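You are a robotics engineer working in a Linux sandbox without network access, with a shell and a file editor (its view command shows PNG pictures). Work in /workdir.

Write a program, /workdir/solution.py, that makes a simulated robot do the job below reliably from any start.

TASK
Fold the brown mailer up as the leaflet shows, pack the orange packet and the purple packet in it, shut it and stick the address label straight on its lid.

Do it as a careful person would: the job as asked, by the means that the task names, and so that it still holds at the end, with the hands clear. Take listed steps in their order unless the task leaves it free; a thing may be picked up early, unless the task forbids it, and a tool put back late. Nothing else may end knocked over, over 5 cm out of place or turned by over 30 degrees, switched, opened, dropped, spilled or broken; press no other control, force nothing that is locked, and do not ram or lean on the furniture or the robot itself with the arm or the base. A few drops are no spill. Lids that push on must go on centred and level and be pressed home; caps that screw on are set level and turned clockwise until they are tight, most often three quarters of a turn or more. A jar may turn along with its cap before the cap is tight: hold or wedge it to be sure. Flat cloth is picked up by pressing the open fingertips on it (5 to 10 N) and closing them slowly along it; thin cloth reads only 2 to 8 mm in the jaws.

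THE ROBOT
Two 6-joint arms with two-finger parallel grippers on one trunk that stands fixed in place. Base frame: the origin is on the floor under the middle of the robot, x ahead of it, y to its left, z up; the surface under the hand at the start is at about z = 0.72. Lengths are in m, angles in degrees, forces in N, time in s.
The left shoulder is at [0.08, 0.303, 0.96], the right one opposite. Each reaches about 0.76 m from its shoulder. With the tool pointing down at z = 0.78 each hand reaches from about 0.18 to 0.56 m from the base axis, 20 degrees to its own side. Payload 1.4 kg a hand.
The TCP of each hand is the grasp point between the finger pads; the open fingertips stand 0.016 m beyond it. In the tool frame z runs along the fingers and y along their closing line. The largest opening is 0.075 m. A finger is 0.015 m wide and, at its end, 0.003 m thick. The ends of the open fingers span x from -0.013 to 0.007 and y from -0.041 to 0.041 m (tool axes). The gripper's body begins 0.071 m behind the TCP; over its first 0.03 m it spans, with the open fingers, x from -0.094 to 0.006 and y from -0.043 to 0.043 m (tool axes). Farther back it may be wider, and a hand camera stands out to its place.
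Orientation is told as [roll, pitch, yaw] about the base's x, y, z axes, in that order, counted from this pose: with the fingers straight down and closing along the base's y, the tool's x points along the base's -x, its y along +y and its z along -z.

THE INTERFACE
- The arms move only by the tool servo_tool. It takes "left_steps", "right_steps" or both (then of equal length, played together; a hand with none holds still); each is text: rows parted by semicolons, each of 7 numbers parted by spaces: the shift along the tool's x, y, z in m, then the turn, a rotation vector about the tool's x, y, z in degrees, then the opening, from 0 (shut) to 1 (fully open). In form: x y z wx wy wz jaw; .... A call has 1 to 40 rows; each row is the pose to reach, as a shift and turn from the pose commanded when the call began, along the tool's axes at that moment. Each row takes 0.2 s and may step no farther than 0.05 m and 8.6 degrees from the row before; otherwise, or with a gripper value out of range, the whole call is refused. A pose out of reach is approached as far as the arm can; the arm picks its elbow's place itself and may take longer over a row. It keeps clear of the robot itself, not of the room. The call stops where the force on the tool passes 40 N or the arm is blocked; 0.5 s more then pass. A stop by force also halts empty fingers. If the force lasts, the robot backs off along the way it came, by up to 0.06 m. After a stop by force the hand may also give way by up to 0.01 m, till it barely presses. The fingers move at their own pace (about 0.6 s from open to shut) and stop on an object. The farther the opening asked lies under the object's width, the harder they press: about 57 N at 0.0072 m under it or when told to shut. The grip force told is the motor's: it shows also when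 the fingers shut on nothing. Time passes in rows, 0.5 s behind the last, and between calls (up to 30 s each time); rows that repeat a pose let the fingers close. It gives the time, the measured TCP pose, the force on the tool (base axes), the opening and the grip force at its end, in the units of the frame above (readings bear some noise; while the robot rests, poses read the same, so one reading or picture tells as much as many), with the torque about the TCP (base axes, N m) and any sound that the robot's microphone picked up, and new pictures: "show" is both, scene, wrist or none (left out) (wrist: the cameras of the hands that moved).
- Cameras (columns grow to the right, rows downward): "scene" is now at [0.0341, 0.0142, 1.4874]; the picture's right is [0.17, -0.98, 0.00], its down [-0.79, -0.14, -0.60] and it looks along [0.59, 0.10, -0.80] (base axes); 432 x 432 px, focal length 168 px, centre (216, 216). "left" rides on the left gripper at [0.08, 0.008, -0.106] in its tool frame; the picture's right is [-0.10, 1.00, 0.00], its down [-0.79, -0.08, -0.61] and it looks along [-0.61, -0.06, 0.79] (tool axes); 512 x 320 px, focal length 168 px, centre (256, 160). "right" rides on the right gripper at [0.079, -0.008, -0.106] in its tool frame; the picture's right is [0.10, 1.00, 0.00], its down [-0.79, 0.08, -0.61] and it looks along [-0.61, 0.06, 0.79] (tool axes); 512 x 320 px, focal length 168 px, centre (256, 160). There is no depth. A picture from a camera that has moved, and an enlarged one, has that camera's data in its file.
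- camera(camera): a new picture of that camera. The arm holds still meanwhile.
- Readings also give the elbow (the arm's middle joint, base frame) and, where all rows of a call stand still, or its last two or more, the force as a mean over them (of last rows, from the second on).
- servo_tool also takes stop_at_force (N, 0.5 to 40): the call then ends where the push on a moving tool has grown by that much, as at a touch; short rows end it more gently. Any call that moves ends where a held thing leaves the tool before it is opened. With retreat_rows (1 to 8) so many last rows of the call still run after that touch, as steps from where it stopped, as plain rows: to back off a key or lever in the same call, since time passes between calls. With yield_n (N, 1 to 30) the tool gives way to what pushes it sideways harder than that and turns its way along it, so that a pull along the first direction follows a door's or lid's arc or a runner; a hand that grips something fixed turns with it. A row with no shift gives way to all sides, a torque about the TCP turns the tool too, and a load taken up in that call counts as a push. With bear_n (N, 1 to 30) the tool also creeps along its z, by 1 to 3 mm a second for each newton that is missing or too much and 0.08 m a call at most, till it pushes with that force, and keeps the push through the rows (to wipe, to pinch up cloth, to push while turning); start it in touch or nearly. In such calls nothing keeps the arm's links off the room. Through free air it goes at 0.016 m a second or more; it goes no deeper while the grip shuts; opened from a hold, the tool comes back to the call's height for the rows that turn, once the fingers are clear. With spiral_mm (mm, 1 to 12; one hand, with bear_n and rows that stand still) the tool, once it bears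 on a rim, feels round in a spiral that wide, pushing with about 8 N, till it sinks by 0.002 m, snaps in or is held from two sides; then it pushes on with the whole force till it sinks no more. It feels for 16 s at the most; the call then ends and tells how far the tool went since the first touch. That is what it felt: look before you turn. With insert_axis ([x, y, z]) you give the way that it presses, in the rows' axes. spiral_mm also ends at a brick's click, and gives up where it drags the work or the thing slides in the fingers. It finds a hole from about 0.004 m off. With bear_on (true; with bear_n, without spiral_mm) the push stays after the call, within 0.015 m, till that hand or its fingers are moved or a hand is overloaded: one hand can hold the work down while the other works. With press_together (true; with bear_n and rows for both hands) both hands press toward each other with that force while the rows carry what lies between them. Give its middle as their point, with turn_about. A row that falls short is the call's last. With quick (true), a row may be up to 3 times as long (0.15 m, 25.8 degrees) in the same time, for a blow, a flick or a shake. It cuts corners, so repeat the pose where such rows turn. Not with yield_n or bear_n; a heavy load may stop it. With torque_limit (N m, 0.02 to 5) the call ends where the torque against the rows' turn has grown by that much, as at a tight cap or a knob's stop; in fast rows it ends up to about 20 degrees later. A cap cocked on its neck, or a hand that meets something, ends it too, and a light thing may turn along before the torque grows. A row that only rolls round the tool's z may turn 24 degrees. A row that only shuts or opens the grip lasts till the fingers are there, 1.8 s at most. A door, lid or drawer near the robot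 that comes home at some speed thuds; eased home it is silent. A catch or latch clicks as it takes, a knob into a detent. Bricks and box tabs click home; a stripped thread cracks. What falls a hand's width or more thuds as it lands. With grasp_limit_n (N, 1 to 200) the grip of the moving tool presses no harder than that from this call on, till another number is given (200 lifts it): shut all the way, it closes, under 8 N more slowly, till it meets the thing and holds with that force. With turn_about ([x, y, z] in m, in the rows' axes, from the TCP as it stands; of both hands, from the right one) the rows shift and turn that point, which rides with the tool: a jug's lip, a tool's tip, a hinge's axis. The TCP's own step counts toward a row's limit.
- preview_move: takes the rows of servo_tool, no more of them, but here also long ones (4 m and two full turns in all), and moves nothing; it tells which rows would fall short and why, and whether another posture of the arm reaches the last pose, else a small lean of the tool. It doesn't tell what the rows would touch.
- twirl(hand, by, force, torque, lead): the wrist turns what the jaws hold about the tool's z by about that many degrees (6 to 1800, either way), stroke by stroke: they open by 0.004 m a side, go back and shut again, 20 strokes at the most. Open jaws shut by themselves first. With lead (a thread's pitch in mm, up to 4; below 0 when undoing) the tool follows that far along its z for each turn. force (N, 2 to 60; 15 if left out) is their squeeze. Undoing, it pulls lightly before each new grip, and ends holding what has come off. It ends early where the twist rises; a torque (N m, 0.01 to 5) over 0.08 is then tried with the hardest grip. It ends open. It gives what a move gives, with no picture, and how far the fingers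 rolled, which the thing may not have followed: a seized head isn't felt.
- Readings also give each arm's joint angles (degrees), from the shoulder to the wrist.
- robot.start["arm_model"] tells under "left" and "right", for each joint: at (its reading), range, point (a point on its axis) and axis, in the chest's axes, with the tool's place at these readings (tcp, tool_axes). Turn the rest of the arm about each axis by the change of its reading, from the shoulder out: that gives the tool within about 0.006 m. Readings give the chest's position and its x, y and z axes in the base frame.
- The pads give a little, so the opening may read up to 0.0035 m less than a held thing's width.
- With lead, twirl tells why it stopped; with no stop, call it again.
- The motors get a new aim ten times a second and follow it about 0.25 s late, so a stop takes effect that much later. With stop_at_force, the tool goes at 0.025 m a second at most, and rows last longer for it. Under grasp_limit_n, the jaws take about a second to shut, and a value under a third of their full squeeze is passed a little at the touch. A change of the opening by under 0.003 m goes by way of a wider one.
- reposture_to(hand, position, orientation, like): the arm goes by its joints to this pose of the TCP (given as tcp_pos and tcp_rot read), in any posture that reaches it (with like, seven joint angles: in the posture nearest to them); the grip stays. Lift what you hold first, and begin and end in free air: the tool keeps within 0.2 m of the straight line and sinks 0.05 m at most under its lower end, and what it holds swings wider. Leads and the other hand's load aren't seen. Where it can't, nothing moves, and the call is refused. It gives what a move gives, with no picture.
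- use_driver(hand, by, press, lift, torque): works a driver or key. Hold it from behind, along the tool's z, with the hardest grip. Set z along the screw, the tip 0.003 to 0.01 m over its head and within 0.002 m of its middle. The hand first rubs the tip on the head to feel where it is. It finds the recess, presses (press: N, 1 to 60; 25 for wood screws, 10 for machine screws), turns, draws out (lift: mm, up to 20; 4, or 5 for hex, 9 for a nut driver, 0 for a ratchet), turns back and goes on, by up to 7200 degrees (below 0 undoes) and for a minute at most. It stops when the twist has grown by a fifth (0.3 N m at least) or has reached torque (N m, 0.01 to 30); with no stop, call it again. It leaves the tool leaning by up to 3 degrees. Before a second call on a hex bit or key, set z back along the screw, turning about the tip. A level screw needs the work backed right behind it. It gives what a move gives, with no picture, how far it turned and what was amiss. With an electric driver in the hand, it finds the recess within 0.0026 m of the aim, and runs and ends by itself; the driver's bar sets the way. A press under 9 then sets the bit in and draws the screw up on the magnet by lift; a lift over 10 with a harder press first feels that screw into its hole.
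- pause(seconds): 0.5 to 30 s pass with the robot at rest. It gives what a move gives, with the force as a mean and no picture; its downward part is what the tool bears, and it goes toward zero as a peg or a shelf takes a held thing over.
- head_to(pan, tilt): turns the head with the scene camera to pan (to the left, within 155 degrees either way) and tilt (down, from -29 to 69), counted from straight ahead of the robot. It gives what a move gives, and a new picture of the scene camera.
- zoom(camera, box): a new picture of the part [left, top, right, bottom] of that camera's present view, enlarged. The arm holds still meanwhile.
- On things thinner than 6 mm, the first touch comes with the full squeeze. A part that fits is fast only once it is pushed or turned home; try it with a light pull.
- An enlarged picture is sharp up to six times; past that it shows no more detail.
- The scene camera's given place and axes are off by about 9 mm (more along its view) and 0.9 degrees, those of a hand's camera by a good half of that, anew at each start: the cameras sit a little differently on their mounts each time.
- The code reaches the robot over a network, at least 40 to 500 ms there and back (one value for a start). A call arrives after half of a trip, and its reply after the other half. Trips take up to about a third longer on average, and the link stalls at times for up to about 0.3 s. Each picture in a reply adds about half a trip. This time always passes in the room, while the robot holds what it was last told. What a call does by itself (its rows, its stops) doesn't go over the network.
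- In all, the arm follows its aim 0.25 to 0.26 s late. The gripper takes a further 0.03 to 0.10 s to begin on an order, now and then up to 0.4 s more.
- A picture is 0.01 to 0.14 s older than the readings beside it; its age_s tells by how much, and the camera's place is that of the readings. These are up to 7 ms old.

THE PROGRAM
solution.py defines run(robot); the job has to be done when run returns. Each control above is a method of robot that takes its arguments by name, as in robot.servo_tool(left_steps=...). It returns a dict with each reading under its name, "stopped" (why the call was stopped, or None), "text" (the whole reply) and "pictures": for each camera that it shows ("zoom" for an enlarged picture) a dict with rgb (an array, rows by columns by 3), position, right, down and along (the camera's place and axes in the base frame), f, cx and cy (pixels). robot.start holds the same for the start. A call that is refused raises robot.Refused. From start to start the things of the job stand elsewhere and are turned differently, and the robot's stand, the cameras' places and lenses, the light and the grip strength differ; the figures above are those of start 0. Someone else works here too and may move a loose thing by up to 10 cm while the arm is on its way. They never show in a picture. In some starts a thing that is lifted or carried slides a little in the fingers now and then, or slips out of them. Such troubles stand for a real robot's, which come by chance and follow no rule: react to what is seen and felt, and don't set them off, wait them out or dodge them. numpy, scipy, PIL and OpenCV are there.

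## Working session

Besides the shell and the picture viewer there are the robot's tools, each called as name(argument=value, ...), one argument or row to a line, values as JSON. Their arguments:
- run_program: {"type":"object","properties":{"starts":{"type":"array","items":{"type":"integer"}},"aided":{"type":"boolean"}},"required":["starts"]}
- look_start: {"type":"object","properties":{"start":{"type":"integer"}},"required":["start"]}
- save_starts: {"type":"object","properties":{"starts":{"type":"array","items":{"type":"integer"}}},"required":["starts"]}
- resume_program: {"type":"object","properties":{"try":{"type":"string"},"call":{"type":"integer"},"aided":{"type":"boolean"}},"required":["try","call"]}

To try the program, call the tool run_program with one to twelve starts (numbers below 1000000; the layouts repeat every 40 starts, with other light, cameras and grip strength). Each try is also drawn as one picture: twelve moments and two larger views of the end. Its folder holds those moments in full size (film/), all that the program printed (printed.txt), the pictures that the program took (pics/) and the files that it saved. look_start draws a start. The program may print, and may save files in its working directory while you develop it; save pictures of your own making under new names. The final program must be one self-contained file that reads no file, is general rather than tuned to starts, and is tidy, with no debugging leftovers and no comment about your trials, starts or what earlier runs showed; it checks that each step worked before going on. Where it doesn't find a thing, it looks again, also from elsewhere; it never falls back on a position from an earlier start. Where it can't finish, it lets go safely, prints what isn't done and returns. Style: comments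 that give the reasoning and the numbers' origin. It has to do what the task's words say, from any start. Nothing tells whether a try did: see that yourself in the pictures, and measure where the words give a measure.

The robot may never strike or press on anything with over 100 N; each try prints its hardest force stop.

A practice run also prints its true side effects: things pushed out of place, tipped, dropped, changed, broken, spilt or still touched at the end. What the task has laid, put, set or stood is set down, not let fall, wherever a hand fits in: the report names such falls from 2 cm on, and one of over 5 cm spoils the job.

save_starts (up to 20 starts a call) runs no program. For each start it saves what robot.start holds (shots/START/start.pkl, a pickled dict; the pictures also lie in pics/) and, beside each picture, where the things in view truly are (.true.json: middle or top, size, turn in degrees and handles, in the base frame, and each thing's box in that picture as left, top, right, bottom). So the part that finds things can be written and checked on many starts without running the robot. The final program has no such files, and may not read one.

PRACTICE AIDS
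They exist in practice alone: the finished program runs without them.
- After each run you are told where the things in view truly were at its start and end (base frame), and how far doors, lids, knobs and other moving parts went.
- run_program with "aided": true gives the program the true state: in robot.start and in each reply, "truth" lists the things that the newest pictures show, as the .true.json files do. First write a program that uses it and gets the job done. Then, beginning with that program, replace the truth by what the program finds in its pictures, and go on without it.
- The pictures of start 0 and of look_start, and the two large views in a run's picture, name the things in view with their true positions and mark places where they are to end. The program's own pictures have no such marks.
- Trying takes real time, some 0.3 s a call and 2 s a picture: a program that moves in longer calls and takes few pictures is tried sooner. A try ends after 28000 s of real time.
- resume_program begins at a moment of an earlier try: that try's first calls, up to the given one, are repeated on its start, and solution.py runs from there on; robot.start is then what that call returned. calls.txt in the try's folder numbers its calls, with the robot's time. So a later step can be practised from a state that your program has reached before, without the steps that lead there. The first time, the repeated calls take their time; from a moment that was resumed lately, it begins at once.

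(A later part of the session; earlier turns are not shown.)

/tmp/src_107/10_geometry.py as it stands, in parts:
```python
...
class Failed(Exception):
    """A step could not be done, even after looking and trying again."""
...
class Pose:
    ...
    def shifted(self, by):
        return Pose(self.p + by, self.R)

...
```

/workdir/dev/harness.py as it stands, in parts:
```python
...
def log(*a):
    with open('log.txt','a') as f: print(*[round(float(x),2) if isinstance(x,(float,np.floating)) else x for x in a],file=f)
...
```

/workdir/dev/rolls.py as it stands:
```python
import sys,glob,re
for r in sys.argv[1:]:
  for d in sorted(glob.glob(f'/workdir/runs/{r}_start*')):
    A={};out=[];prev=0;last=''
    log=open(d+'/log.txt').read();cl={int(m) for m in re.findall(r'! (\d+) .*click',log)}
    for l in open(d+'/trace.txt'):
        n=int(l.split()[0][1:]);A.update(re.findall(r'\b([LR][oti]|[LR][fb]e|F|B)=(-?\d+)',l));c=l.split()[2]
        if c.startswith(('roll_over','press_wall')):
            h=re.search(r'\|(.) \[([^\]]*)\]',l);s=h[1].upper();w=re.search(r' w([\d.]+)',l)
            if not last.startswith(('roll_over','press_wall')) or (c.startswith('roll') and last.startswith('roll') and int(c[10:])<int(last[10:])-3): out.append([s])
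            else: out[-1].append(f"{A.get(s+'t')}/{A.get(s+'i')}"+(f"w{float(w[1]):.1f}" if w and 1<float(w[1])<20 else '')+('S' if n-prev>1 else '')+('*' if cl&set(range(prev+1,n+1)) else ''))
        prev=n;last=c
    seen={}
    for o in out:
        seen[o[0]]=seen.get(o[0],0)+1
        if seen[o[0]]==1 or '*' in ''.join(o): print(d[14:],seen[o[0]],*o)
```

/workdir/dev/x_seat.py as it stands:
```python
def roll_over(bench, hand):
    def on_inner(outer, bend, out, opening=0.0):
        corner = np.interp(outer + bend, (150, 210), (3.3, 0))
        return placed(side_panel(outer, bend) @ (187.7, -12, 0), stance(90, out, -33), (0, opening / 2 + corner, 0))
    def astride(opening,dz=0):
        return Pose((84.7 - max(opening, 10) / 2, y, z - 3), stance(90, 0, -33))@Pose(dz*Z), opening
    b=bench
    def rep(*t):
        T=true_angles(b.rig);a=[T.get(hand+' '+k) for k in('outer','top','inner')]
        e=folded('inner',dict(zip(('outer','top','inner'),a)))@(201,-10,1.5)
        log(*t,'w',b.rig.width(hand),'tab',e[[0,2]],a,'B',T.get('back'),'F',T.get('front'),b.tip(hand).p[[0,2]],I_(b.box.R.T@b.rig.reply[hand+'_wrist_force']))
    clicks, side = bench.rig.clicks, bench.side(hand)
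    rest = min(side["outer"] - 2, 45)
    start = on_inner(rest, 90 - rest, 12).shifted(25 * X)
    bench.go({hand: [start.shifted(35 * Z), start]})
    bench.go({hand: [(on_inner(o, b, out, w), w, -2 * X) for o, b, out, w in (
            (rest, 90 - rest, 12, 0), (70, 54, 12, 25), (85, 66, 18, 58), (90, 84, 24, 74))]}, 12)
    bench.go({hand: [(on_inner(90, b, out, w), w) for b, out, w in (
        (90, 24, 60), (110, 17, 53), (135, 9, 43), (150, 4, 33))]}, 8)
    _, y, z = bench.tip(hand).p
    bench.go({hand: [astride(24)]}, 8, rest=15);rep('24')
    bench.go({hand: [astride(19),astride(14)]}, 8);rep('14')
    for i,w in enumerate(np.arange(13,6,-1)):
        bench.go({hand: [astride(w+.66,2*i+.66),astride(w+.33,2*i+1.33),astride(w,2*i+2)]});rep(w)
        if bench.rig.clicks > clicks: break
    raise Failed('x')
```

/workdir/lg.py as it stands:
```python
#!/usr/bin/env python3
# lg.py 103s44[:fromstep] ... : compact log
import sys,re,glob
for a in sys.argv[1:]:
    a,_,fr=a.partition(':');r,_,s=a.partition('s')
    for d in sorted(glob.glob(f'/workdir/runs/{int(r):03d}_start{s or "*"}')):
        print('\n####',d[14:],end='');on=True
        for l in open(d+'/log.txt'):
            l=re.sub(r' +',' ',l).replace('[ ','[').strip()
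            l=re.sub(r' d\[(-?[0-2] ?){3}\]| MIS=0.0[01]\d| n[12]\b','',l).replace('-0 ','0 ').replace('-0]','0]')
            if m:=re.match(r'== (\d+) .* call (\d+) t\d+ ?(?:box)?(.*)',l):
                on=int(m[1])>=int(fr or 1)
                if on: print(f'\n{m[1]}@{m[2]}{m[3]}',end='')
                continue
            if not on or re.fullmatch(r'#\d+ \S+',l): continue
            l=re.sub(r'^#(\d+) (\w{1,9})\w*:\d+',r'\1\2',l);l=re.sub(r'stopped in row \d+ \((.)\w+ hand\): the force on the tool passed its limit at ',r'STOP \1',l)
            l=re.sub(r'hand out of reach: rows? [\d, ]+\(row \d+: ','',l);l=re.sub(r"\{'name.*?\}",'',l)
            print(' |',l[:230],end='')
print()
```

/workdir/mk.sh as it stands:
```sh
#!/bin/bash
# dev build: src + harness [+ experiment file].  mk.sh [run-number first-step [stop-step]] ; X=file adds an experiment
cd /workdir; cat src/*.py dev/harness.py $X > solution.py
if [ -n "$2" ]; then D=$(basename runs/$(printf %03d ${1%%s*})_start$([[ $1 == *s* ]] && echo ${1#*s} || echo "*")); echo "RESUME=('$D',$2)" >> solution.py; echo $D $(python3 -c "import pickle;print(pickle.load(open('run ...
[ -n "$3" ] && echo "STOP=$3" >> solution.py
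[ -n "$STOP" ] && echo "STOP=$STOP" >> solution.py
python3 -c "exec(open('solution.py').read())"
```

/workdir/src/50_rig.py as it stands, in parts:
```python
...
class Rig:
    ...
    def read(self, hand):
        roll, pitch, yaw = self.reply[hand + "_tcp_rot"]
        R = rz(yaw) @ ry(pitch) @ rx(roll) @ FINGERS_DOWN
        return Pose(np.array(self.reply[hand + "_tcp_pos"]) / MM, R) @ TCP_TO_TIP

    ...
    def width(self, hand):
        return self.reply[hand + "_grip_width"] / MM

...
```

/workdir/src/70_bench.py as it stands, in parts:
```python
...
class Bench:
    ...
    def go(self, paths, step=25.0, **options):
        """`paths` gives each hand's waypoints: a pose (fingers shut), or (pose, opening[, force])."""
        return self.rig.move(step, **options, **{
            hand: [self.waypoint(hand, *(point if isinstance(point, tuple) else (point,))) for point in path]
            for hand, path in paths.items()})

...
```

resume_program(
  try="115_start46",
  call=356,
  aided=true,
)

```text
start 46: the program ran to its end; ended at 1186 s after 192 calls; force stops 3, the hardest at 40 N; side effects: ord mailer is still touched; picture: runs/117_start46/film.png
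truly, at the start (base frame, m): brown mailer middle [0.409, 0.051, 0.721], turned 177.0 degrees; orange packet middle [0.338, 0.323, 0.728], turned 137.0 degrees; brown mailer inside top [0.409, 0.047, 0.723], turned 177.0 degrees; purple packet middle [0.56, 0.264, 0.728], turned 38.0 degrees; address label middle [0.495, -0.254, 0.795], turned -83.0 degrees; brown mailer right back ear middle [0.302, -0.022, 0.721], turned to 0.0 degrees (shut 90.0, open 0.0); brown mailer right lid wing middle [0.309, -0.103, 0.721], turned to 0.0 degrees (shut 90.0, open 0.0); brown mailer right wall top middle [0.267, 0.058, 0.721], turned to -0.0 degrees (shut 90.0, open 0.0); brown mailer right outer wall middle [0.298, 0.057, 0.721], turned to -0.0 degrees (shut 90.0, open 0.0); brown mailer right inner wall middle [0.237, 0.06, 0.721], turned to -0.0 degrees (shut 90.0, open 0.0); brown mailer back wall middle [0.405, -0.029, 0.721], turned to -0.0 degrees (shut 90.0, open 0.0); brown mailer lid middle [0.401, -0.107, 0.721], turned to -0.0 degrees (shut 90.0, open 0.0); pin cap middle [0.33, 0.635, 0.738], turned -47.0 degrees; brown mailer tuck flap middle [0.397, -0.182, 0.721], turned to -0.0 degrees (shut 90.0, open 0.0); brown mailer right front ear middle [0.31, 0.135, 0.721], turned to -0.0 degrees (shut 90.0, open 0.0); axle cap middle [0.395, 0.634, 0.742], turned 81.0 degrees
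truly, at the end (base frame, m): brown mailer middle [0.387, 0.085, 0.721], turned -93.0 degrees; orange packet middle [0.342, 0.35, 0.728], turned 140.0 degrees; brown mailer inside top [0.391, 0.085, 0.723], turned -93.0 degrees; purple packet middle [0.623, 0.311, 0.728], turned 41.0 degrees; address label middle [0.495, -0.254, 0.795], turned -83.0 degrees; brown mailer back wall middle [0.444, 0.082, 0.749], turned to 81.2 degrees (shut 90.0, open 0.0); brown mailer right back ear middle [0.416, 0.001, 0.751], turned to 84.1 degrees (shut 90.0, open 0.0); brown mailer right front ear middle [0.352, 0.01, 0.749], turned to 97.9 degrees (shut 90.0, open 0.0); brown mailer front wall middle [0.334, 0.088, 0.749], turned to 87.1 degrees (shut 90.0, open 0.0); brown mailer right outer wall middle [0.381, -0.026, 0.722], turned to 0.1 degrees (shut 90.0, open 0.0); brown mailer lid middle [0.455, 0.081, 0.826], turned to 1.2 degrees (shut 90.0, open 0.0); brown mailer left back ear middle [0.426, 0.166, 0.751], turned to 82.5 degrees (shut 90.0, open 0.0); brown mailer left front ear middle [0.361, 0.167, 0.749], turned to 89.4 degrees (shut 90.0, open 0.0); brown mailer right wall top middle [0.379, -0.057, 0.722], turned to -0.2 degrees (shut 90.0, open 0.0); brown mailer right lid wing middle [0.449, -0.011, 0.827], turned to 0.2 degrees (shut 90.0, open 0.0); brown mailer left inner wall middle [0.393, 0.177, 0.78], turned to 69.4 degrees (shut 90.0, open 0.0)
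truly, parts that move: brown mailer right back ear turns from 90 (shut) to 0 (open) degrees: 0 at the start, -8.6 to 150 on the way, 84.1 at the end; brown mailer right lid wing turns from 90 (shut) to 0 (open) degrees: 0 at the start, 0 to 0.5 on the way, 0.2 at the end; brown mailer right wall top turns from 90 (shut) to 0 (open) degrees: -0 at the start, -0.6 to -0 on the way, -0.2 at the end; brown mailer right outer wall turns from 90 (shut) to 0 (open) degrees: -0 at the start, -0.4 to 4.1 on the way, 0.1 at the end; brown mailer right inner wall turns from 90 (shut) to 0 (open) degrees: -0 at the start, -0 to 0.7 on the way, 0.2 at the end; brown mailer back wall turns from 90 (shut) to 0 (open) degrees: -0 at the start, -0.2 to 140.1 on the way, 81.2 at the end; brown mailer lid turns from 90 (shut) to 0 (open) degrees: -0 at the start, -0.3 to 11.1 on the way, 1.2 at the end; brown mailer tuck flap turns from 90 (shut) to 0 (open) degrees: -0 at the start, -0 to 0.5 on the way, 0.2 at the end
```

```bash
cd /workdir; ./lg.py 117; grep roll_over runs/117*/trace.txt | cut -c1-140 | head -70
```

```text
#### 117_start46
9@356 [383 89] -92 | 363right_wal F=88. B=83. | ! 369 roll_over:31 stopped in row 3 (left hand): the held thing left the tool | 398roll_side Lfe=96/89 Lt=58 Li=58/69 | 405right_wal Lbe=87/82 | 441right_wal Lfe=91. | 477right_wal Lbe=94/82 | 509roll_side Lbe=99/82 | EXC Failed("the left wall's tabs do not take") ['roll_side:for _ in attempts(5, f"the {hand} wall\'s', 'attempts:raise Failed(complaint)']
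#364 t735 roll_over:15 d[1 0 -0] |l [152 -13  90] e[-1 -1  1] F[ 0 -1  4] H19
#365 t738 roll_over:16 d[1 0 -0] Lbe=90 Lo=90 Lt=67 Li=14 |l [64 -8 54] e[-1  0  2] F[ 1 -1  4] w73.9 H19
#366 t740 roll_over:21 d[1 0 -0] Lt=71 Li=74 |l [69 -5 25] e[-1  7  5] F[ 2 -2  4] w33.1 H20
#367 t744 roll_over:24 d[1 0 -0] Lfe=95 Li=87 |l [74 -3 24] e[1 1 2] F[ 2 -2  2] w23.4 H20
#368 t746 roll_over:28 d[1 0 -0] Lfe=93 Li=100 |l [79 -3 24] e[2 2 2] F[-1 -2  4] w14.2 H19
#370 t751 roll_over:31 d[-0 0 -0] Lfe=90 Lt=68 Li=107 |l [79 -3 22] e[1 1 1] F[ 1 -3  2] w12.5 H19
#371 t752 roll_over:31 d[-0 0 -0] Li=108 |l [80 -2 19] e[1 0 1] F[ 2 -4  3] w12.7 H19
#372 t758 roll_over:31 d[-0 0 -0] |l [80 -1 18] e[1 0 0] F[ 2 -3  3] w11.8 H19
#373 t760 roll_over:31 d[-0 0 -0] Li=112 |l [81 -2 16] e[ 1 -1  1] F[-1  0  3] w9.4 H19
#374 t762 roll_over:31 d[-0 0 -0] |l [82 -1 15] e[ 2 -2  1] F[ 1 -4  6] w9.4 H19
#375 t763 roll_over:31 d[-0 0 -0] |l [81 -1 14] e[ 2 -3  2] F[  4 -11  17] w8.9 H16
#376 t764 roll_over:31 d[-0 0 -0] |l [82 -1 13] e[ 2 -4  3] F[  2 -14  26] w8.9 H16
#377 t767 roll_over:34 d[-0 0 -0] Lt=66 Li=107 |l [81  0 15] e[ 1 -3  5] F[-1  0  0] w19.4 H17
#378 t769 roll_over:28 d[-0 0 -0] Lt=62 Li=110 |l [78 -4 22] e[0 1 0] F[-1  2  0] w14.5 H18
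#379 t770 roll_over:31 d[-0 0 -0] |l [80 -4 22] e[2 0 1] F[ 1 -3  2] w12.8 H18
#380 t772 roll_over:31 d[-0 0 -0] Lt=64 |l [80 -3 20] e[ 2 -1  2] F[ 0 -3  3] w12.1 H17
#381 t778 roll_over:31 d[-0 0 -0] Li=112 |l [81 -3 18] e[ 2 -1  1] F[ 2 -3  4] w11.3 H18
#382 t780 roll_over:31 d[-0 0 -0] |l [81 -2 16] e[ 1 -2  1] F[ 0 -3  4] w10.1 H17
#383 t782 roll_over:31 d[-0 0 -0] Li=115 |l [81  0 15] e[ 1 -1  1] F[ 3 -4  5] w9.5 H18
#384 t784 roll_over:31 d[-0 0 -0] |l [81  0 14] e[ 1 -2  1] F[ 2 -6  8] w9.1 H17
#385 t786 roll_over:31 d[-0 0 -0] |l [81  0 12] e[ 1 -3  2] F[ 2 -7 16] w9.0 H18
#386 t788 roll_over:34 d[-0 0 -0] Li=109 |l [80  1 14] e[ 0 -2  3] F[-2  1  0] w18.8 H17
#387 t790 roll_over:28 d[-0 0 -0] Lt=62 Li=112 |l [79 -3 23] e[1 1 0] F[ 0  2 -4] w12.6 H18
#388 t792 roll_over:31 d[-0 0 -0] |l [79 -3 22] e[1 0 1] F[ 2 -4  3] w13.5 H17
#389 t793 roll_over:31 d[-0 0 -0] |l [80 -3 20] e[1 0 1] F[ 1 -3  4] w12.5 H19
#390 t795 roll_over:31 d[-0 0 -0] |l [80 -2 18] e[ 1 -1  1] F[ 0 -1  4] w11.6 H18
#391 t798 roll_over:31 d[-0 0 -0] Li=107 |l [79 -1 16] e[-1 -1  0] F[ 1 -3  4] w22.4 H19
#392 t799 roll_over:31 d[-0 0 -0] F=86 Lt=66 Li=114 |l [81  0 15] e[ 1 -1  2] F[0 1 0] w9.6 H18
#393 t801 roll_over:31 d[-0 0 -0] Li=116 |l [81  0 13] e[ 1 -2  1] F[ 2 -7  7] w9.1 H18
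#394 t802 roll_over:31 d[-0 0 -0] |l [82  0 13] e[ 2 -3  2] F[ 1 -6 12] w8.3 H18
#395 t805 roll_over:34 d[-0 0 -0] Lt=63 Li=110 |l [81  0 14] e[ 1 -3  3] F[-2  1  0] w18.9 H18
#396 t809 roll_over:38 d[-0 0 -0] Lbe=82 Li=69 |l [171 -34 140] e[1 1 0] F[-2 -5 -1] H17
#406 t835 roll_over:20 d[0 0 -1] Lbe=87 Lo=78 |l [ 65 -10  54] e[ 2 -1  0] F[ 3 -1  4] w60.2 H18
#407 t838 roll_over:21 d[0 0 -1] Lbe=89 Lo=88 Lt=54 Li=94 |l [69 -8 24] e[-1  3  3] F[ 2 -2  4] w33.0 H18
#408 t841 roll_over:24 d[0 0 -1] Lo=90 Lt=57 Li=101 |l [73 -7 23] e[0 1 2] F[ 2 -3  4] w24.3 H18
#409 t843 roll_over:28 d[0 0 -1] Lt=60 Li=113 |l [79 -7 22] e[1 2 1] F[-1  2 -4] w14.1 H18
#410 t845 roll_over:31 d[0 0 -1] |l [80 -7 21] e[1 1 2] F[ 1 -2  2] w13.1 H18
#411 t846 roll_over:31 d[0 0 -1] Lt=62 |l [81 -6 19] e[2 0 2] F[ 0 -2  4] w12.4 H18
#412 t848 roll_over:31 d[0 0 -1] |l [81 -5 17] e[2 0 1] F[ 1 -4  3] w11.8 H18
#413 t850 roll_over:31 d[0 0 -1] Li=116 |l [81 -5 16] e[ 1 -1  2] F[ 2 -1  4] w10.0 H18
#414 t851 roll_over:31 d[0 0 -1] Lt=64 |l [82 -4 13] e[ 2 -1  1] F[ 2 -4  5] w9.4 H18
#415 t852 roll_over:31 d[0 0 -1] |l [82 -4 13] e[ 2 -2  2] F[  3 -11  16] w8.4 H17
#416 t854 roll_over:31 d[0 0 0] |l [82 -4 12] e[ 3 -3  3] F[  5 -15  26] w8.4 H17
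#417 t856 roll_over:34 d[0 0 0] Lt=62 Li=111 |l [82 -4 14] e[ 2 -3  4] F[0 1 0] w19.1 H19
#418 t859 roll_over:28 d[0 0 0] |l [78 -8 20] e[0 1 0] F[0 2 0] w14.1 H19
#419 t866 roll_over:31 d[0 0 0] |l [79 -7 20] e[1 0 1] F[-1  0  3] w13.2 H19
#420 t867 roll_over:31 d[0 0 0] Li=114 |l [81 -7 19] e[2 0 1] F[ 0 -3  5] w11.8 H18
#421 t873 roll_over:31 d[0 0 0] |l [81 -6 16] e[ 2 -1  0] F[ 1 -4  3] w11.7 H18
#422 t874 roll_over:31 d[0 0 0] Lt=64 |l [82 -5 15] e[ 2 -1  1] F[-1 -1  4] w9.6 H18
#423 t876 roll_over:31 d[0 0 0] Li=116 |l [82 -4 14] e[ 2 -1  1] F[ 2 -4  4] w9.1 H19
#424 t878 roll_over:31 d[0 0 0] |l [82 -3 11] e[ 2 -1  0] F[-1  2  4] w8.9 H18
#425 t879 roll_over:31 d[0 0 0] |l [82 -3 10] e[ 2 -3  1] F[ 2 -7 11] w8.9 H17
#426 t881 roll_over:34 d[0 0 0] Lt=62 Li=111 |l [81 -3 11] e[ 2 -3  2] F[-1  0  1] w19.5 H19
#427 t883 roll_over:28 d[0 0 0] |l [79 -7 20] e[1 1 0] F[-1  1 -4] w14.3 H19
#428 t889 roll_over:31 d[0 0 0] |l [79 -7 20] e[1 0 1] F[ 1 -2  1] w13.6 H19
#429 t890 roll_over:31 d[0 0 0] Li=113 |l [80 -6 18] e[2 0 1] F[ 3 -4  4] w11.7 H18
#430 t896 roll_over:31 d[0 0 0] |l [81 -6 17] e[ 1 -1  1] F[ 0 -3  3] w11.7 H19
#431 t898 roll_over:31 d[0 0 0] Lt=64 |l [81 -5 15] e[ 2 -1  0] F[ 0 -2  4] w9.8 H18
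#432 t900 roll_over:31 d[0 0 0] |l [81 -4 13] e[ 1 -1  1] F[ 1 -3  2] w11.7 H20
#433 t901 roll_over:31 d[0 0 0] Li=115 |l [81 -3 13] e[ 2 -2  2] F[  2 -10  15] w8.7 H18
#434 t902 roll_over:31 d[0 0 0] |l [82 -3 12] e[ 2 -2  3] F[  2 -12  20] w8.7 H16
#435 t905 roll_over:34 d[0 0 0] Li=110 |l [81 -3 13] e[ 1 -2  4] F[0 0 1] w18.6 H19
#436 t909 roll_over:38 d[0 0 0] Lbe=82 Li=69 |l [171 -34 141] e[1 1 1] F[-2 -1  0] w0.3 H19
#442 t925 roll_over:20 d[1 1 0] Lbe=87 Lo=79 Lt=40 |l [ 65 -10  54] e[ 2 -1  1] F[ 3 -3  3] w60.6 H19
#443 t927 roll_over:21 d[1 1 0] Lbe=89 Lo=88 Lt=54 Li=95 |l [70 -7 23] e[-1  4  2] F[ 3 -2  2] w33.2 H19
#444 t931 roll_over:24 d[1 1 0] Lo=90 Lt=58 Li=102 |l [74 -6 20] e[1 2 1] F[1 0 3] w24.5 H18
#445 t932 roll_over:28 d[1 1 0] Lt=60 Li=113 |l [79 -5 20] e[2 2 1] F[-3  4 -2] w13.7 H19
#446 t934 roll_over:31 d[1 1 0] |l [80 -5 20] e[2 1 2] F[ 1 -1  2] w12.8 H18
#447 t935 roll_over:31 d[1 1 0] Lt=62 |l [80 -5 17] e[2 0 1] F[ 1 -3  3] w12.0 H19
#448 t942 roll_over:31 d[1 1 0] |l [81 -5 16] e[2 0 2] F[ 1 -3  4] w11.3 H18
```

```bash
cd /workdir && grep -E "roll_over|press_wall" runs/115_start45/trace.txt | cut -c1-130 | head -40; python3 dev/rolls.py 111 | cut -c1-200
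```

```text
#232 t557 roll_over:15 d[1 -1 0] |l [153 -13  89] e[ 0 -1  0] F[1 0 3] H24
#233 t560 roll_over:16 d[1 -1 0] Lbe=90 Lo=90 Lt=72 Li=9 |l [65 -7 54] e[0 0 1] F[ 1 -3  4] w73.7 H22
#234 t561 roll_over:21 d[1 -1 0] Lt=99 Li=43 |l [68 -5 26] e[-2  7  5] F[ 3 -3  6] w33.6 H22
#235 t565 roll_over:24 d[1 -1 0] Li=58 |l [73 -4 23] e[0 1 1] F[ 2 -1  3] w23.8 H23
#238 t579 roll_over:27 d[-0 -1 0] F=86 B=86 Lfe=90 Lt=70 Li=110 |l [80 -4 23] e[0 1 1] F[ 3 -4  3] w8.7 H17
#239 t582 roll_over:28 d[-0 -1 0] |l [78 -4 23] e[0 1 0] F[0 1 2] w13.7 H17
#241 t599 roll_over:27 d[-0 -1 0] |l [80 -4 23] e[0 1 0] F[ 2 -3  0] w8.7 H17
#242 t601 roll_over:28 d[-1 -1 0] |l [77 -5 23] e[0 0 0] F[ 2 -2  1] w14.1 H18
#243 t605 roll_over:32 d[-1 -1 0] |l [171 -33 139] e[ 1  2 -1] F[-1 -4 -1] H18
#246 t613 press_wall_top:3 d[0 -1 0] |l [ 75 -12  66] e[-1  0  0] F[-1 -1  3] H17
#247 t616 press_wall_top:4 d[0 -1 0] |l [ 75 -13  60] e[-1 -1 -1] F[-2  4 -3] H17
#248 t619 press_wall_top:5 d[0 -1 0] |l [171 -35 140] e[1 0 0] F[-1 -1  0] H18
#249 t622 roll_over:20 d[0 -1 0] |l [63 -9 54] e[ 0 -1  0] F[ 2 -1  4] w59.8 H17
#250 t624 roll_over:21 d[0 -1 0] Lo=87 Lt=68 Li=81 |l [70 -8 23] e[-1  3  2] F[ 2 -2  4] w33.5 H16
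#251 t628 roll_over:24 d[0 -1 0] Lt=75 Li=86 |l [74 -8 21] e[1 1 1] F[ 3 -1  1] w24.4 H18
#253 t638 roll_over:27 d[0 -2 0] Lo=90 Lt=70 Li=110 |l [81 -8 20] e[1 0 0] F[-2  1  0] w8.4 H17
#254 t642 roll_over:28 d[-1 -2 0] |l [78 -8 20] e[1 0 0] F[0 1 2] w13.9 H17
#255 t649 roll_over:27 d[-1 -1 0] |l [80 -8 20] e[0 0 0] F[-3  2  0] w8.8 H17
#256 t652 roll_over:28 d[-1 -1 0] Li=107 |l [78 -8 20] e[1 0 0] F[ 1 -1  0] w13.8 H18
#257 t656 roll_over:32 d[-1 -1 0] |l [170 -35 141] e[0 0 1] F[0 1 1] H17
#260 t664 press_wall_top:3 d[0 -0 0] |l [ 76 -13  67] e[ 0 -1  1] F[ 0 -1  2] H18
#261 t667 press_wall_top:4 d[0 -1 0] |l [ 76 -13  60] e[ 0 -1 -1] F[ 0 -2  0] H18
#262 t670 press_wall_top:5 d[0 -1 0] |l [171 -34 140] e[1 1 0] F[-2 -4 -1] H19
#263 t673 roll_over:20 d[0 -1 0] |l [63 -9 54] e[ 0 -1  0] F[ 2 -2  0] w60.1 H18
#264 t675 roll_over:21 d[0 -1 0] Lo=87 Lt=68 Li=81 |l [69 -9 22] e[-1  2  2] F[ 3 -2  3] w33.4 H18
#265 t679 roll_over:24 d[0 -1 0] Lo=89 Lt=76 Li=86 |l [74 -9 19] e[1 1 0] F[ 3 -2  2] w23.3 H18
#267 t689 roll_over:27 d[-1 -1 0] Lt=69 Li=111 |l [80 -9 19] e[0 0 0] F[0 0 0] w8.7 H20
#268 t693 roll_over:28 d[-1 -1 0] Li=103 |l [78 -9 20] e[0 1 1] F[ 1 -2  0] w14.2 H20
#270 t708 roll_over:27 d[-1 -1 0] Lt=78 |l [79 -9 19] e[-1  1  0] F[ 2 -3  2] w8.7 H16
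#271 t711 roll_over:28 d[-1 -1 0] Li=101 |l [ 77 -10  19] e[0 0 0] F[ 1 -1  1] w14.0 H16
#272 t714 roll_over:32 d[-1 -1 0] |l [171 -34 139] e[ 1  1 -1] F[-1 -4 -1] w0.2 H16
#275 t719 press_wall_top:3 d[1 -1 -0] |l [ 76 -13  67] e[ 0 -1  1] F[ 4 -4  2] w0.2 H16
#276 t722 press_wall_top:4 d[1 -1 -0] Lt=82 Li=98 |l [ 74 -14  60] e[-2 -2 -1] F[ 1 -2 -1] w0.2 H16
#277 t725 press_wall_top:5 d[1 -1 -0] |l [171 -35 139] e[ 1  0 -1] F[ 0 -5 -1] w0.2 H18
#305 t790 roll_over:15 d[0 -0 0] H23 |r [153 -12  90] e[0 0 1] F[1 0 3]
#306 t793 roll_over:16 d[0 -0 0] Rbe=90 Ro=90 Rt=70 Ri=12 H22 |r [64 -6 55] e[0 1 1] F[ 0 -2  4] w74.2
#307 t795 roll_over:21 d[0 -0 0] Rt=95 Ri=49 H23 |r [68 -5 25] e[-2  6  5] F[ 2 -2  4] w35.9
#308 t799 roll_over:24 d[0 -0 0] Rt=90 Ri=68 H22 |r [72 -5 23] e[0 0 1] F[ 3 -2  5] w23.5
#310 t809 roll_over:27 d[2 -2 0] Rt=77 Ri=103 H20 |r [79 -5 22] e[-1  1  0] F[-3  0  0] w8.7
#311 t812 roll_over:28 d[2 -2 0] H22 |r [77 -5 23] e[-1  0  1] F[0 0 0] w14.3
111_start44 1 L 69/10 99/44 99/59 74/106w8.9 78/101w13.4 78/101w8.7 78/101w14.0 78/101 78/101S 93/87* 93/87
111_start44 1 R 70/9 99/46 99/59 70/110w8.7 71/102w14.1 70/110w8.5 75/104w13.8 75/104 75/104S 81/99* 81/99
111_start48 1 L 72/8 99/43 99/59 80/100w8.9S* 80/99w13.8 80/99
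111_start48 1 R 69/9 99/42 99/58 72/108w8.5 77/102w13.6 79/102w9.0 79/99w14.3* 79/99
111_start61 1 L 69/79 69/100 69/100 56/95w5.3 56/93w14.0 53/90w7.0 51/88w14.3 51/58
111_start66 1 L 73/8 99/44 99/58 70/110w8.8S 70/104w13.8 77/104w8.7 77/102w13.8 77/102 77/102S 81/99* 81/99
111_start66 1 R 68/9 98/45 98/60 76/105w8.7S 77/102w13.6 80/102w8.8* 80/100w14.3 80/100
111_start73 1 L 48/102 40/127 40/131 33/133w4.7 32/131w13.1 28/122w6.0 28/119w13.7 28/80
```

```bash
cd /workdir && python3 - <<'E'
s=open('dev/x_seat.py').read()
i=s.index("    bench.go({hand: [astride(19),astride(14)]}")
s=s[:i]+'''    bench.go({hand: [astride(19),astride(15)]}, 8);rep('15')
    for f in (2,3,4,5,6,7):
        bench.go({hand: [(astride(10)[0],0)]},rest=3,grasp_limit_n=f);rep(f,b.rig.reply[hand+'_grip_force'])
    for dz in (3,6,9,12):
        if bench.rig.clicks > clicks: break
        bench.go({hand: [(astride(10,dz)[0],0)]},1.5);rep('dz',dz)
    bench.go({hand: [astride(20)]},grasp_limit_n=200);rep('open')
    raise Failed('x')
'''
open('dev/x_seat.py','w').write(s)
E
X=dev/x_seat.py ./mk.sh 115s57 9
```

```text
115_start57 309
```

resume_program(
  try="115_start57",
  call=309,
  aided=true,
)

```text
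start 57: the program ran to its end; ended at 646 s after 19 calls; force stops 0; side effects: ord mailer is still touched; ord mailer left side is still touched; picture: runs/118_start57/film.png
truly, at the start (base frame, m): brown mailer middle [0.335, -0.021, 0.721], turned -108.0 degrees; orange packet middle [0.264, 0.206, 0.728], turned 83.0 degrees; brown mailer inside top [0.338, -0.022, 0.723], turned -108.0 degrees; purple packet middle [0.362, 0.287, 0.728], turned -130.0 degrees; address label middle [0.292, -0.333, 0.795], turned -57.0 degrees; brown mailer right outer wall middle [0.301, -0.127, 0.721], turned to -0.0 degrees (shut 90.0, open 0.0); brown mailer right wall top middle [0.291, -0.156, 0.721], turned to 0.0 degrees (shut 90.0, open 0.0); brown mailer right inner wall middle [0.282, -0.185, 0.721], turned to 0.0 degrees (shut 90.0, open 0.0); brown mailer right back ear middle [0.378, -0.143, 0.721], turned to 0.0 degrees (shut 90.0, open 0.0); brown mailer right front ear middle [0.228, -0.095, 0.721], turned to -0.0 degrees (shut 90.0, open 0.0); brown mailer left front ear middle [0.291, 0.101, 0.721], turned to -0.0 degrees (shut 90.0, open 0.0); brown mailer back wall middle [0.411, -0.045, 0.721], turned to -0.0 degrees (shut 90.0, open 0.0); brown mailer front wall middle [0.259, 0.003, 0.721], turned to 0.0 degrees (shut 90.0, open 0.0); label feeder middle [0.332, -0.306, 0.757], turned -57.0 degrees; brown mailer left wall top middle [0.378, 0.114, 0.721], turned to 0.0 degrees (shut 90.0, open 0.0); brown mailer left outer wall middle [0.368, 0.085, 0.721], turned to -0.0 degrees (shut 90.0, open 0.0)
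truly, at the end (base frame, m): brown mailer middle [0.384, 0.071, 0.721], turned -90.0 degrees; orange packet middle [0.312, 0.382, 0.728], turned 108.0 degrees; brown mailer inside top [0.388, 0.071, 0.723], turned -90.0 degrees; purple packet middle [0.392, 0.358, 0.728], turned -128.0 degrees; address label middle [0.292, -0.333, 0.795], turned -57.0 degrees; brown mailer left inner wall middle [0.384, 0.147, 0.751], turned to 99.3 degrees (shut 90.0, open 0.0); brown mailer left outer wall middle [0.384, 0.154, 0.749], turned to 89.5 degrees (shut 90.0, open 0.0); brown mailer left wall top middle [0.384, 0.151, 0.777], turned to 79.9 degrees (shut 90.0, open 0.0); brown mailer left front ear middle [0.353, 0.151, 0.749], turned to 89.4 degrees (shut 90.0, open 0.0); brown mailer left back ear middle [0.416, 0.151, 0.749], turned to 89.4 degrees (shut 90.0, open 0.0); brown mailer right back ear middle [0.415, -0.012, 0.749], turned to 83.9 degrees (shut 90.0, open 0.0); brown mailer back wall middle [0.439, 0.07, 0.749], turned to 85.4 degrees (shut 90.0, open 0.0); brown mailer right front ear middle [0.352, -0.01, 0.749], turned to 88.5 degrees (shut 90.0, open 0.0); brown mailer front wall middle [0.33, 0.071, 0.749], turned to 86.8 degrees (shut 90.0, open 0.0); brown mailer right outer wall middle [0.383, -0.04, 0.722], turned to 0.3 degrees (shut 90.0, open 0.0); brown mailer left lid wing middle [0.444, 0.162, 0.828], turned to 1.4 degrees (shut 90.0, open 0.0)
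truly, parts that move: brown mailer right outer wall turns from 90 (shut) to 0 (open) degrees: -0 at the start, -0 to 0.4 on the way, 0.3 at the end; brown mailer right wall top turns from 90 (shut) to 0 (open) degrees: 0 at the start, -0.2 to 0 on the way, -0.2 at the end; brown mailer right inner wall turns from 90 (shut) to 0 (open) degrees: 0 at the start, 0 to 0 on the way, 0 at the end; brown mailer right back ear turns from 90 (shut) to 0 (open) degrees: 0 at the start, 0 to 83.9 on the way, 83.9 at the end; brown mailer right front ear turns from 90 (shut) to 0 (open) degrees: -0 at the start, -0 to 88.6 on the way, 88.5 at the end; brown mailer left front ear turns from 90 (shut) to 0 (open) degrees: -0 at the start, -0 to 92.5 on the way, 89.4 at the end; brown mailer back wall turns from 90 (shut) to 0 (open) degrees: -0 at the start, -0 to 85.8 on the way, 85.4 at the end; brown mailer front wall turns from 90 (shut) to 0 (open) degrees: 0 at the start, 0 to 87.8 on the way, 86.8 at the end
```

```bash
cd /workdir; cat runs/118*/log.txt | cut -c1-150
```

```text
== 9 roll the left wall over call 309 t600 box [380  81] -88
#316 right_walls:30 d[1 0 -1] F=88. B=87.
24 w 24.7 tab [54.8  5.3] [89.4, 89.0, 68.3] B 85.8 F 87.7 [74.1 23.9] [-2  1  4]
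15 w 12.5 tab [75.5  2.3] [89.6, 76.5, 102.5] B 85.5 F 86.9 [79.4 24.1] [0 1 3]
   ! 322 roll_over:23 heard: click, click
2 1.9 w 9.6 tab [76.7  1.8] [89.9, 80.0, 100.3] B 85.4 F 86.8 [81.5 23.2] [1 0 2]
3 1.9 w 9.6 tab [76.7  1.8] [89.9, 80.0, 100.3] B 85.4 F 86.8 [81.5 23.2] [1 1 2]
4 34.2 w 8.9 tab [76.9  1.8] [89.9, 79.9, 100.6] B 85.4 F 86.8 [81.8 23.2] [-2 -2  2]
5 33.7 w 8.9 tab [76.9  1.8] [90.0, 79.9, 100.6] B 85.4 F 86.8 [81.8 23.2] [-2 -3  3]
6 34.0 w 8.9 tab [76.9  1.8] [90.0, 79.9, 100.6] B 85.4 F 86.8 [81.7 23.2] [-1 -3  2]
7 33.9 w 8.9 tab [76.9  1.8] [90.0, 79.9, 100.6] B 85.4 F 86.8 [81.7 23.2] [-1 -2  2]
open w 20.0 tab [75.6  1.9] [89.5, 79.9, 99.3] B 85.4 F 86.8 [75.9 24.5] [-2 -1  3]
EXC Failed('x') ['roll_side:roll_over(bench, hand)', "roll_over:raise Failed('x')"]
```

```bash
cd /workdir && python3 - <<'E'
s=open('dev/x_seat.py').read()
i=s.index("    bench.go({hand: [astride(19),astride(15)]}")
s=s[:i]+'''    for k in range(3):
        bench.go({hand: [(astride(w, d)[0], 0) for w, d in ((24,0),(10, 6), (10, 14))]}, 1.2, grasp_limit_n=2);rep('stroke',b.rig.reply[hand+'_grip_force'],b.rig.robot.t)
        bench.go({hand: [astride(24,14),astride(24)]},grasp_limit_n=200);rep('open',b.rig.robot.t)
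        if bench.rig.clicks > clicks: break
    p=astride(24)[0].shifted(90*Z)
    for f in (1,2,3,5):
        bench.go({hand: [(p,30)]},rest=2,grasp_limit_n=200);t=b.rig.robot.t
        for k in range(3):
            bench.go({hand: [(p.shifted(3*(k+1)*Z),0)]},grasp_limit_n=f);log(f,b.rig.robot.t-t,b.rig.width(hand))
    raise Failed('x')
'''
open('dev/x_seat.py','w').write(s)
E
X=dev/x_seat.py ./mk.sh 115s57 9
```

```text
115_start57 309
```

resume_program(
  try="115_start57",
  call=309,
  aided=true,
)

```text
start 57: the program ran to its end; ended at 668 s after 33 calls; force stops 0; side effects: ord mailer is still touched; picture: runs/119_start57/film.png
truly, at the start (base frame, m): brown mailer middle [0.335, -0.021, 0.721], turned -108.0 degrees; orange packet middle [0.264, 0.206, 0.728], turned 83.0 degrees; brown mailer inside top [0.338, -0.022, 0.723], turned -108.0 degrees; purple packet middle [0.362, 0.287, 0.728], turned -130.0 degrees; address label middle [0.292, -0.333, 0.795], turned -57.0 degrees; brown mailer right outer wall middle [0.301, -0.127, 0.721], turned to -0.0 degrees (shut 90.0, open 0.0); brown mailer right wall top middle [0.291, -0.156, 0.721], turned to 0.0 degrees (shut 90.0, open 0.0); brown mailer right inner wall middle [0.282, -0.185, 0.721], turned to 0.0 degrees (shut 90.0, open 0.0); brown mailer right back ear middle [0.378, -0.143, 0.721], turned to 0.0 degrees (shut 90.0, open 0.0); brown mailer right front ear middle [0.228, -0.095, 0.721], turned to -0.0 degrees (shut 90.0, open 0.0); brown mailer left front ear middle [0.291, 0.101, 0.721], turned to -0.0 degrees (shut 90.0, open 0.0); brown mailer back wall middle [0.411, -0.045, 0.721], turned to -0.0 degrees (shut 90.0, open 0.0); brown mailer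 front wall middle [0.259, 0.003, 0.721], turned to 0.0 degrees (shut 90.0, open 0.0); label feeder middle [0.332, -0.306, 0.757], turned -57.0 degrees; brown mailer left wall top middle [0.378, 0.114, 0.721], turned to 0.0 degrees (shut 90.0, open 0.0); brown mailer left outer wall middle [0.368, 0.085, 0.721], turned to -0.0 degrees (shut 90.0, open 0.0)
truly, at the end (base frame, m): brown mailer middle [0.384, 0.071, 0.721], turned -90.0 degrees; orange packet middle [0.312, 0.382, 0.728], turned 108.0 degrees; brown mailer inside top [0.388, 0.071, 0.723], turned -90.0 degrees; purple packet middle [0.392, 0.358, 0.728], turned -128.0 degrees; address label middle [0.292, -0.333, 0.795], turned -57.0 degrees; brown mailer right back ear middle [0.416, -0.011, 0.75], turned to 83.9 degrees (shut 90.0, open 0.0); brown mailer back wall middle [0.439, 0.071, 0.749], turned to 84.8 degrees (shut 90.0, open 0.0); brown mailer right front ear middle [0.353, -0.01, 0.749], turned to 88.5 degrees (shut 90.0, open 0.0); brown mailer front wall middle [0.33, 0.071, 0.749], turned to 87.4 degrees (shut 90.0, open 0.0); brown mailer left inner wall middle [0.383, 0.164, 0.786], turned to 44.9 degrees (shut 90.0, open 0.0); brown mailer right outer wall middle [0.384, -0.04, 0.722], turned to 0.3 degrees (shut 90.0, open 0.0); brown mailer left lid wing middle [0.444, 0.163, 0.828], turned to 1.4 degrees (shut 90.0, open 0.0); brown mailer left wall top middle [0.383, 0.188, 0.768], turned to 51.2 degrees (shut 90.0, open 0.0); brown mailer lid middle [0.445, 0.071, 0.827], turned to 1.2 degrees (shut 90.0, open 0.0); brown mailer left front ear middle [0.353, 0.151, 0.749], turned to 89.3 degrees (shut 90.0, open 0.0); brown mailer right wall top middle [0.384, -0.071, 0.722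], turned to -0.2 degrees (shut 90.0, open 0.0)
truly, parts that move: brown mailer right outer wall turns from 90 (shut) to 0 (open) degrees: -0 at the start, -0 to 0.4 on the way, 0.3 at the end; brown mailer right wall top turns from 90 (shut) to 0 (open) degrees: 0 at the start, -0.2 to 0 on the way, -0.2 at the end; brown mailer right inner wall turns from 90 (shut) to 0 (open) degrees: 0 at the start, 0 to 0 on the way, 0 at the end; brown mailer right back ear turns from 90 (shut) to 0 (open) degrees: 0 at the start, 0 to 83.9 on the way, 83.9 at the end; brown mailer right front ear turns from 90 (shut) to 0 (open) degrees: -0 at the start, -0 to 88.6 on the way, 88.5 at the end; brown mailer left front ear turns from 90 (shut) to 0 (open) degrees: -0 at the start, -0 to 92.5 on the way, 89.3 at the end; brown mailer back wall turns from 90 (shut) to 0 (open) degrees: -0 at the start, -0 to 85.4 on the way, 84.8 at the end; brown mailer front wall turns from 90 (shut) to 0 (open) degrees: 0 at the start, 0 to 87.8 on the way, 87.4 at the end
```

```bash
cd /workdir; cat runs/119*/log.txt | cut -c1-150
```

```text
== 9 roll the left wall over call 309 t600 box [380  81] -88
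#316 right_walls:30 d[1 0 -1] F=88. B=87.
24 w 24.3 tab [54.5  5.3] [89.3, 90.5, 66.5] B 85.4 F 87.5 [74.2 24.7] [-2 -3  2]
stroke 4.7 637.4 w 21.4 tab [61.4  3.5] [89.1, 85.7, 78.8] B 85.3 F 87.5 [77.9 13.9] [ 0 -6 11]
open 639.0 w 26.8 tab [53.7  6.7] [88.5, 86.1, 69.9] B 85.1 F 87.5 [73.3 22.8] [ 0  1 -2]
stroke 5.6 643.0 w 22.0 tab [61.   3.5] [89.4, 85.7, 78.4] B 85.0 F 87.4 [77.5 13.4] [ 1 -4  9]
open 644.6 w 24.4 tab [55.9  4.9] [90.1, 86.2, 72.4] B 85.0 F 87.4 [73.4 22.6] [ 1  5 -5]
stroke 3.5 648.5 w 21.0 tab [62.4  3.5] [89.0, 84.0, 81.5] B 84.9 F 87.4 [78.2 13.1] [-1 -6  9]
open 649.6 w 24.4 tab [55.6  5.2] [90.0, 84.8, 73.4] B 84.9 F 87.4 [73.3 23.4] [ 1  5 -6]
1 1.1 17.2
1 2.0 0.0
1 2.9 0.0
2 1.1 17.1
2 2.0 0.1
2 2.9 0.1
3 1.1 17.2
3 2.0 0.0
3 2.8 0.0
5 1.6 18.9
5 2.5 0.0
5 3.3 0.0
EXC Failed('x') ['roll_side:roll_over(bench, hand)', "roll_over:raise Failed('x')"]
```

```bash
cd /workdir && python3 - <<'E'
s=open('dev/x_seat.py').read()
i=s.index("    for k in range(3):")
s=s[:i].replace("rest=15","rest=30")+'''    for k in range(3):
        bench.go({hand: [(astride(w, d)[0], 0) for w, d in ((24,0),(10, 3), (10, 7))]}, 2, grasp_limit_n=7.5);rep('stroke',b.rig.reply[hand+'_grip_force'],b.rig.robot.t)
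        bench.go({hand: [(astride(10,13)[0], 0)]}, 2);rep('stroke',b.rig.reply[hand+'_grip_force'],b.rig.robot.t)
        bench.go({hand: [astride(15,13)]},grasp_limit_n=200);rep('open',b.rig.robot.t)
        bench.go({hand: [astride(24,10),astride(24)]},grasp_limit_n=200);rep('open',b.rig.robot.t)
        if bench.rig.clicks > clicks: break
    raise Failed('x')
'''
open('dev/x_seat.py','w').write(s)
E
X=dev/x_seat.py ./mk.sh 115s57 9
```

```text
115_start57 309
```

resume_program(
  try="115_start57",
  call=309,
  aided=true,
)

```text
start 57: the program ran to its end; ended at 662 s after 24 calls; force stops 0; side effects: ord mailer is still touched; ord mailer left side is still touched; picture: runs/120_start57/film.png
truly, at the start (base frame, m): brown mailer middle [0.335, -0.021, 0.721], turned -108.0 degrees; orange packet middle [0.264, 0.206, 0.728], turned 83.0 degrees; brown mailer inside top [0.338, -0.022, 0.723], turned -108.0 degrees; purple packet middle [0.362, 0.287, 0.728], turned -130.0 degrees; address label middle [0.292, -0.333, 0.795], turned -57.0 degrees; brown mailer right outer wall middle [0.301, -0.127, 0.721], turned to -0.0 degrees (shut 90.0, open 0.0); brown mailer right wall top middle [0.291, -0.156, 0.721], turned to 0.0 degrees (shut 90.0, open 0.0); brown mailer right inner wall middle [0.282, -0.185, 0.721], turned to 0.0 degrees (shut 90.0, open 0.0); brown mailer right back ear middle [0.378, -0.143, 0.721], turned to 0.0 degrees (shut 90.0, open 0.0); brown mailer right front ear middle [0.228, -0.095, 0.721], turned to -0.0 degrees (shut 90.0, open 0.0); brown mailer left front ear middle [0.291, 0.101, 0.721], turned to -0.0 degrees (shut 90.0, open 0.0); brown mailer back wall middle [0.411, -0.045, 0.721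], turned to -0.0 degrees (shut 90.0, open 0.0); brown mailer front wall middle [0.259, 0.003, 0.721], turned to 0.0 degrees (shut 90.0, open 0.0); label feeder middle [0.332, -0.306, 0.757], turned -57.0 degrees; brown mailer left wall top middle [0.378, 0.114, 0.721], turned to 0.0 degrees (shut 90.0, open 0.0); brown mailer left outer wall middle [0.368, 0.085, 0.721], turned to -0.0 degrees (shut 90.0, open 0.0)
truly, at the end (base frame, m): brown mailer middle [0.385, 0.071, 0.721], turned -90.0 degrees; orange packet middle [0.312, 0.382, 0.728], turned 108.0 degrees; brown mailer inside top [0.389, 0.071, 0.723], turned -90.0 degrees; purple packet middle [0.392, 0.358, 0.728], turned -128.0 degrees; address label middle [0.292, -0.333, 0.795], turned -57.0 degrees; brown mailer left inner wall middle [0.385, 0.148, 0.751], turned to 98.6 degrees (shut 90.0, open 0.0); brown mailer left front ear middle [0.354, 0.152, 0.749], turned to 89.4 degrees (shut 90.0, open 0.0); brown mailer left outer wall middle [0.385, 0.155, 0.749], turned to 89.5 degrees (shut 90.0, open 0.0); brown mailer left wall top middle [0.385, 0.151, 0.777], turned to 80.6 degrees (shut 90.0, open 0.0); brown mailer left back ear middle [0.417, 0.151, 0.75], turned to 89.4 degrees (shut 90.0, open 0.0); brown mailer right back ear middle [0.417, -0.011, 0.75], turned to 83.9 degrees (shut 90.0, open 0.0); brown mailer back wall middle [0.44, 0.071, 0.749], turned to 84.8 degrees (shut 90.0, open 0.0); brown mailer right front ear middle [0.353, -0.009, 0.749], turned to 88.5 degrees (shut 90.0, open 0.0); brown mailer front wall middle [0.331, 0.072, 0.749], turned to 87.1 degrees (shut 90.0, open 0.0); brown mailer right outer wall middle [0.384, -0.04, 0.722], turned to 0.3 degrees (shut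 90.0, open 0.0); brown mailer left lid wing middle [0.446, 0.163, 0.828], turned to 1.4 degrees (shut 90.0, open 0.0)
truly, parts that move: brown mailer right outer wall turns from 90 (shut) to 0 (open) degrees: -0 at the start, -0 to 0.4 on the way, 0.3 at the end; brown mailer right wall top turns from 90 (shut) to 0 (open) degrees: 0 at the start, -0.2 to 0 on the way, -0.2 at the end; brown mailer right inner wall turns from 90 (shut) to 0 (open) degrees: 0 at the start, 0 to 0 on the way, 0 at the end; brown mailer right back ear turns from 90 (shut) to 0 (open) degrees: 0 at the start, 0 to 83.9 on the way, 83.9 at the end; brown mailer right front ear turns from 90 (shut) to 0 (open) degrees: -0 at the start, -0 to 88.6 on the way, 88.5 at the end; brown mailer left front ear turns from 90 (shut) to 0 (open) degrees: -0 at the start, -0 to 92.5 on the way, 89.4 at the end; brown mailer back wall turns from 90 (shut) to 0 (open) degrees: -0 at the start, -0 to 85.3 on the way, 84.8 at the end; brown mailer front wall turns from 90 (shut) to 0 (open) degrees: 0 at the start, 0 to 87.8 on the way, 87.1 at the end
```

```bash
cd /workdir; cat runs/120*/log.txt | cut -c1-150
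```

```text
== 9 roll the left wall over call 309 t600 box [380  81] -88
#316 right_walls:30 d[1 0 -1] F=88. B=87.
24 w 20.0 tab [59.4  3.5] [90.5, 86.1, 76.3] B 85.3 F 87.5 [75.2 23.9] [-5  2  7]
stroke 9.1 639.1 w 21.1 tab [58.9  3.5] [89.3, 91.3, 70.5] B 85.2 F 87.3 [78.  19.9] [-2 -8 18]
stroke 3.8 641.1 w 21.4 tab [61.7  3.5] [88.8, 86.0, 78.8] B 85.1 F 87.3 [78.  13.4] [-1 -5  8]
   ! 323 roll_over:24 stopped in row 1 (left hand): the held thing left the tool
open 645.8 w 15.3 tab [69.3  3.3] [89.8, 71.7, 100.7] B 85.0 F 87.2 [78.7 12.6] [-4 -4  4]
open 647.6 w 22.2 tab [58.9  5.1] [90.3, 75.5, 86.1] B 85.0 F 87.2 [74.4 22.4] [ 1  4 -2]
stroke 9.9 650.8 w 11.6 tab [72.6  3.2] [90.4, 68.6, 107.1] B 84.9 F 87.1 [81.6 18.4] [-3 -6 12]
stroke 34.7 652.8 w 8.8 tab [76.8  2.3] [90.3, 75.1, 105.2] B 84.9 F 87.1 [83.2 12.2] [-1 -3  6]
open 653.7 w 14.9 tab [75.6  2.4] [89.7, 75.0, 104.0] B 84.9 F 87.1 [79.1 11.3] [-3 -2  3]
open 654.8 w 23.8 tab [75.6  2.2] [89.6, 77.1, 102.0] B 84.9 F 87.1 [74.5 21.2] [ 0  4 -4]
stroke 26.0 658.1 w 9.2 tab [76.7  2. ] [90.4, 78.1, 102.2] B 84.8 F 87.1 [83.5 19.2] [ -4 -16  25]
   ! 331 roll_over:23 heard: click, click
stroke 27.3 659.6 w 8.9 tab [76.8  1.7] [90.4, 80.4, 100.0] B 84.8 F 87.1 [84.8 13.9] [ -3 -19  33]
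open 660.5 w 15.2 tab [75.6  1.8] [89.5, 80.4, 98.8] B 84.8 F 87.1 [79.8 11.2] [-2 -2  2]
open 661.6 w 23.9 tab [75.6  1.8] [89.5, 80.6, 98.6] B 84.8 F 87.1 [74.9 21.6] [ 2  3 -5]
EXC Failed('x') ['roll_side:roll_over(bench, hand)', "roll_over:raise Failed('x')"]
```

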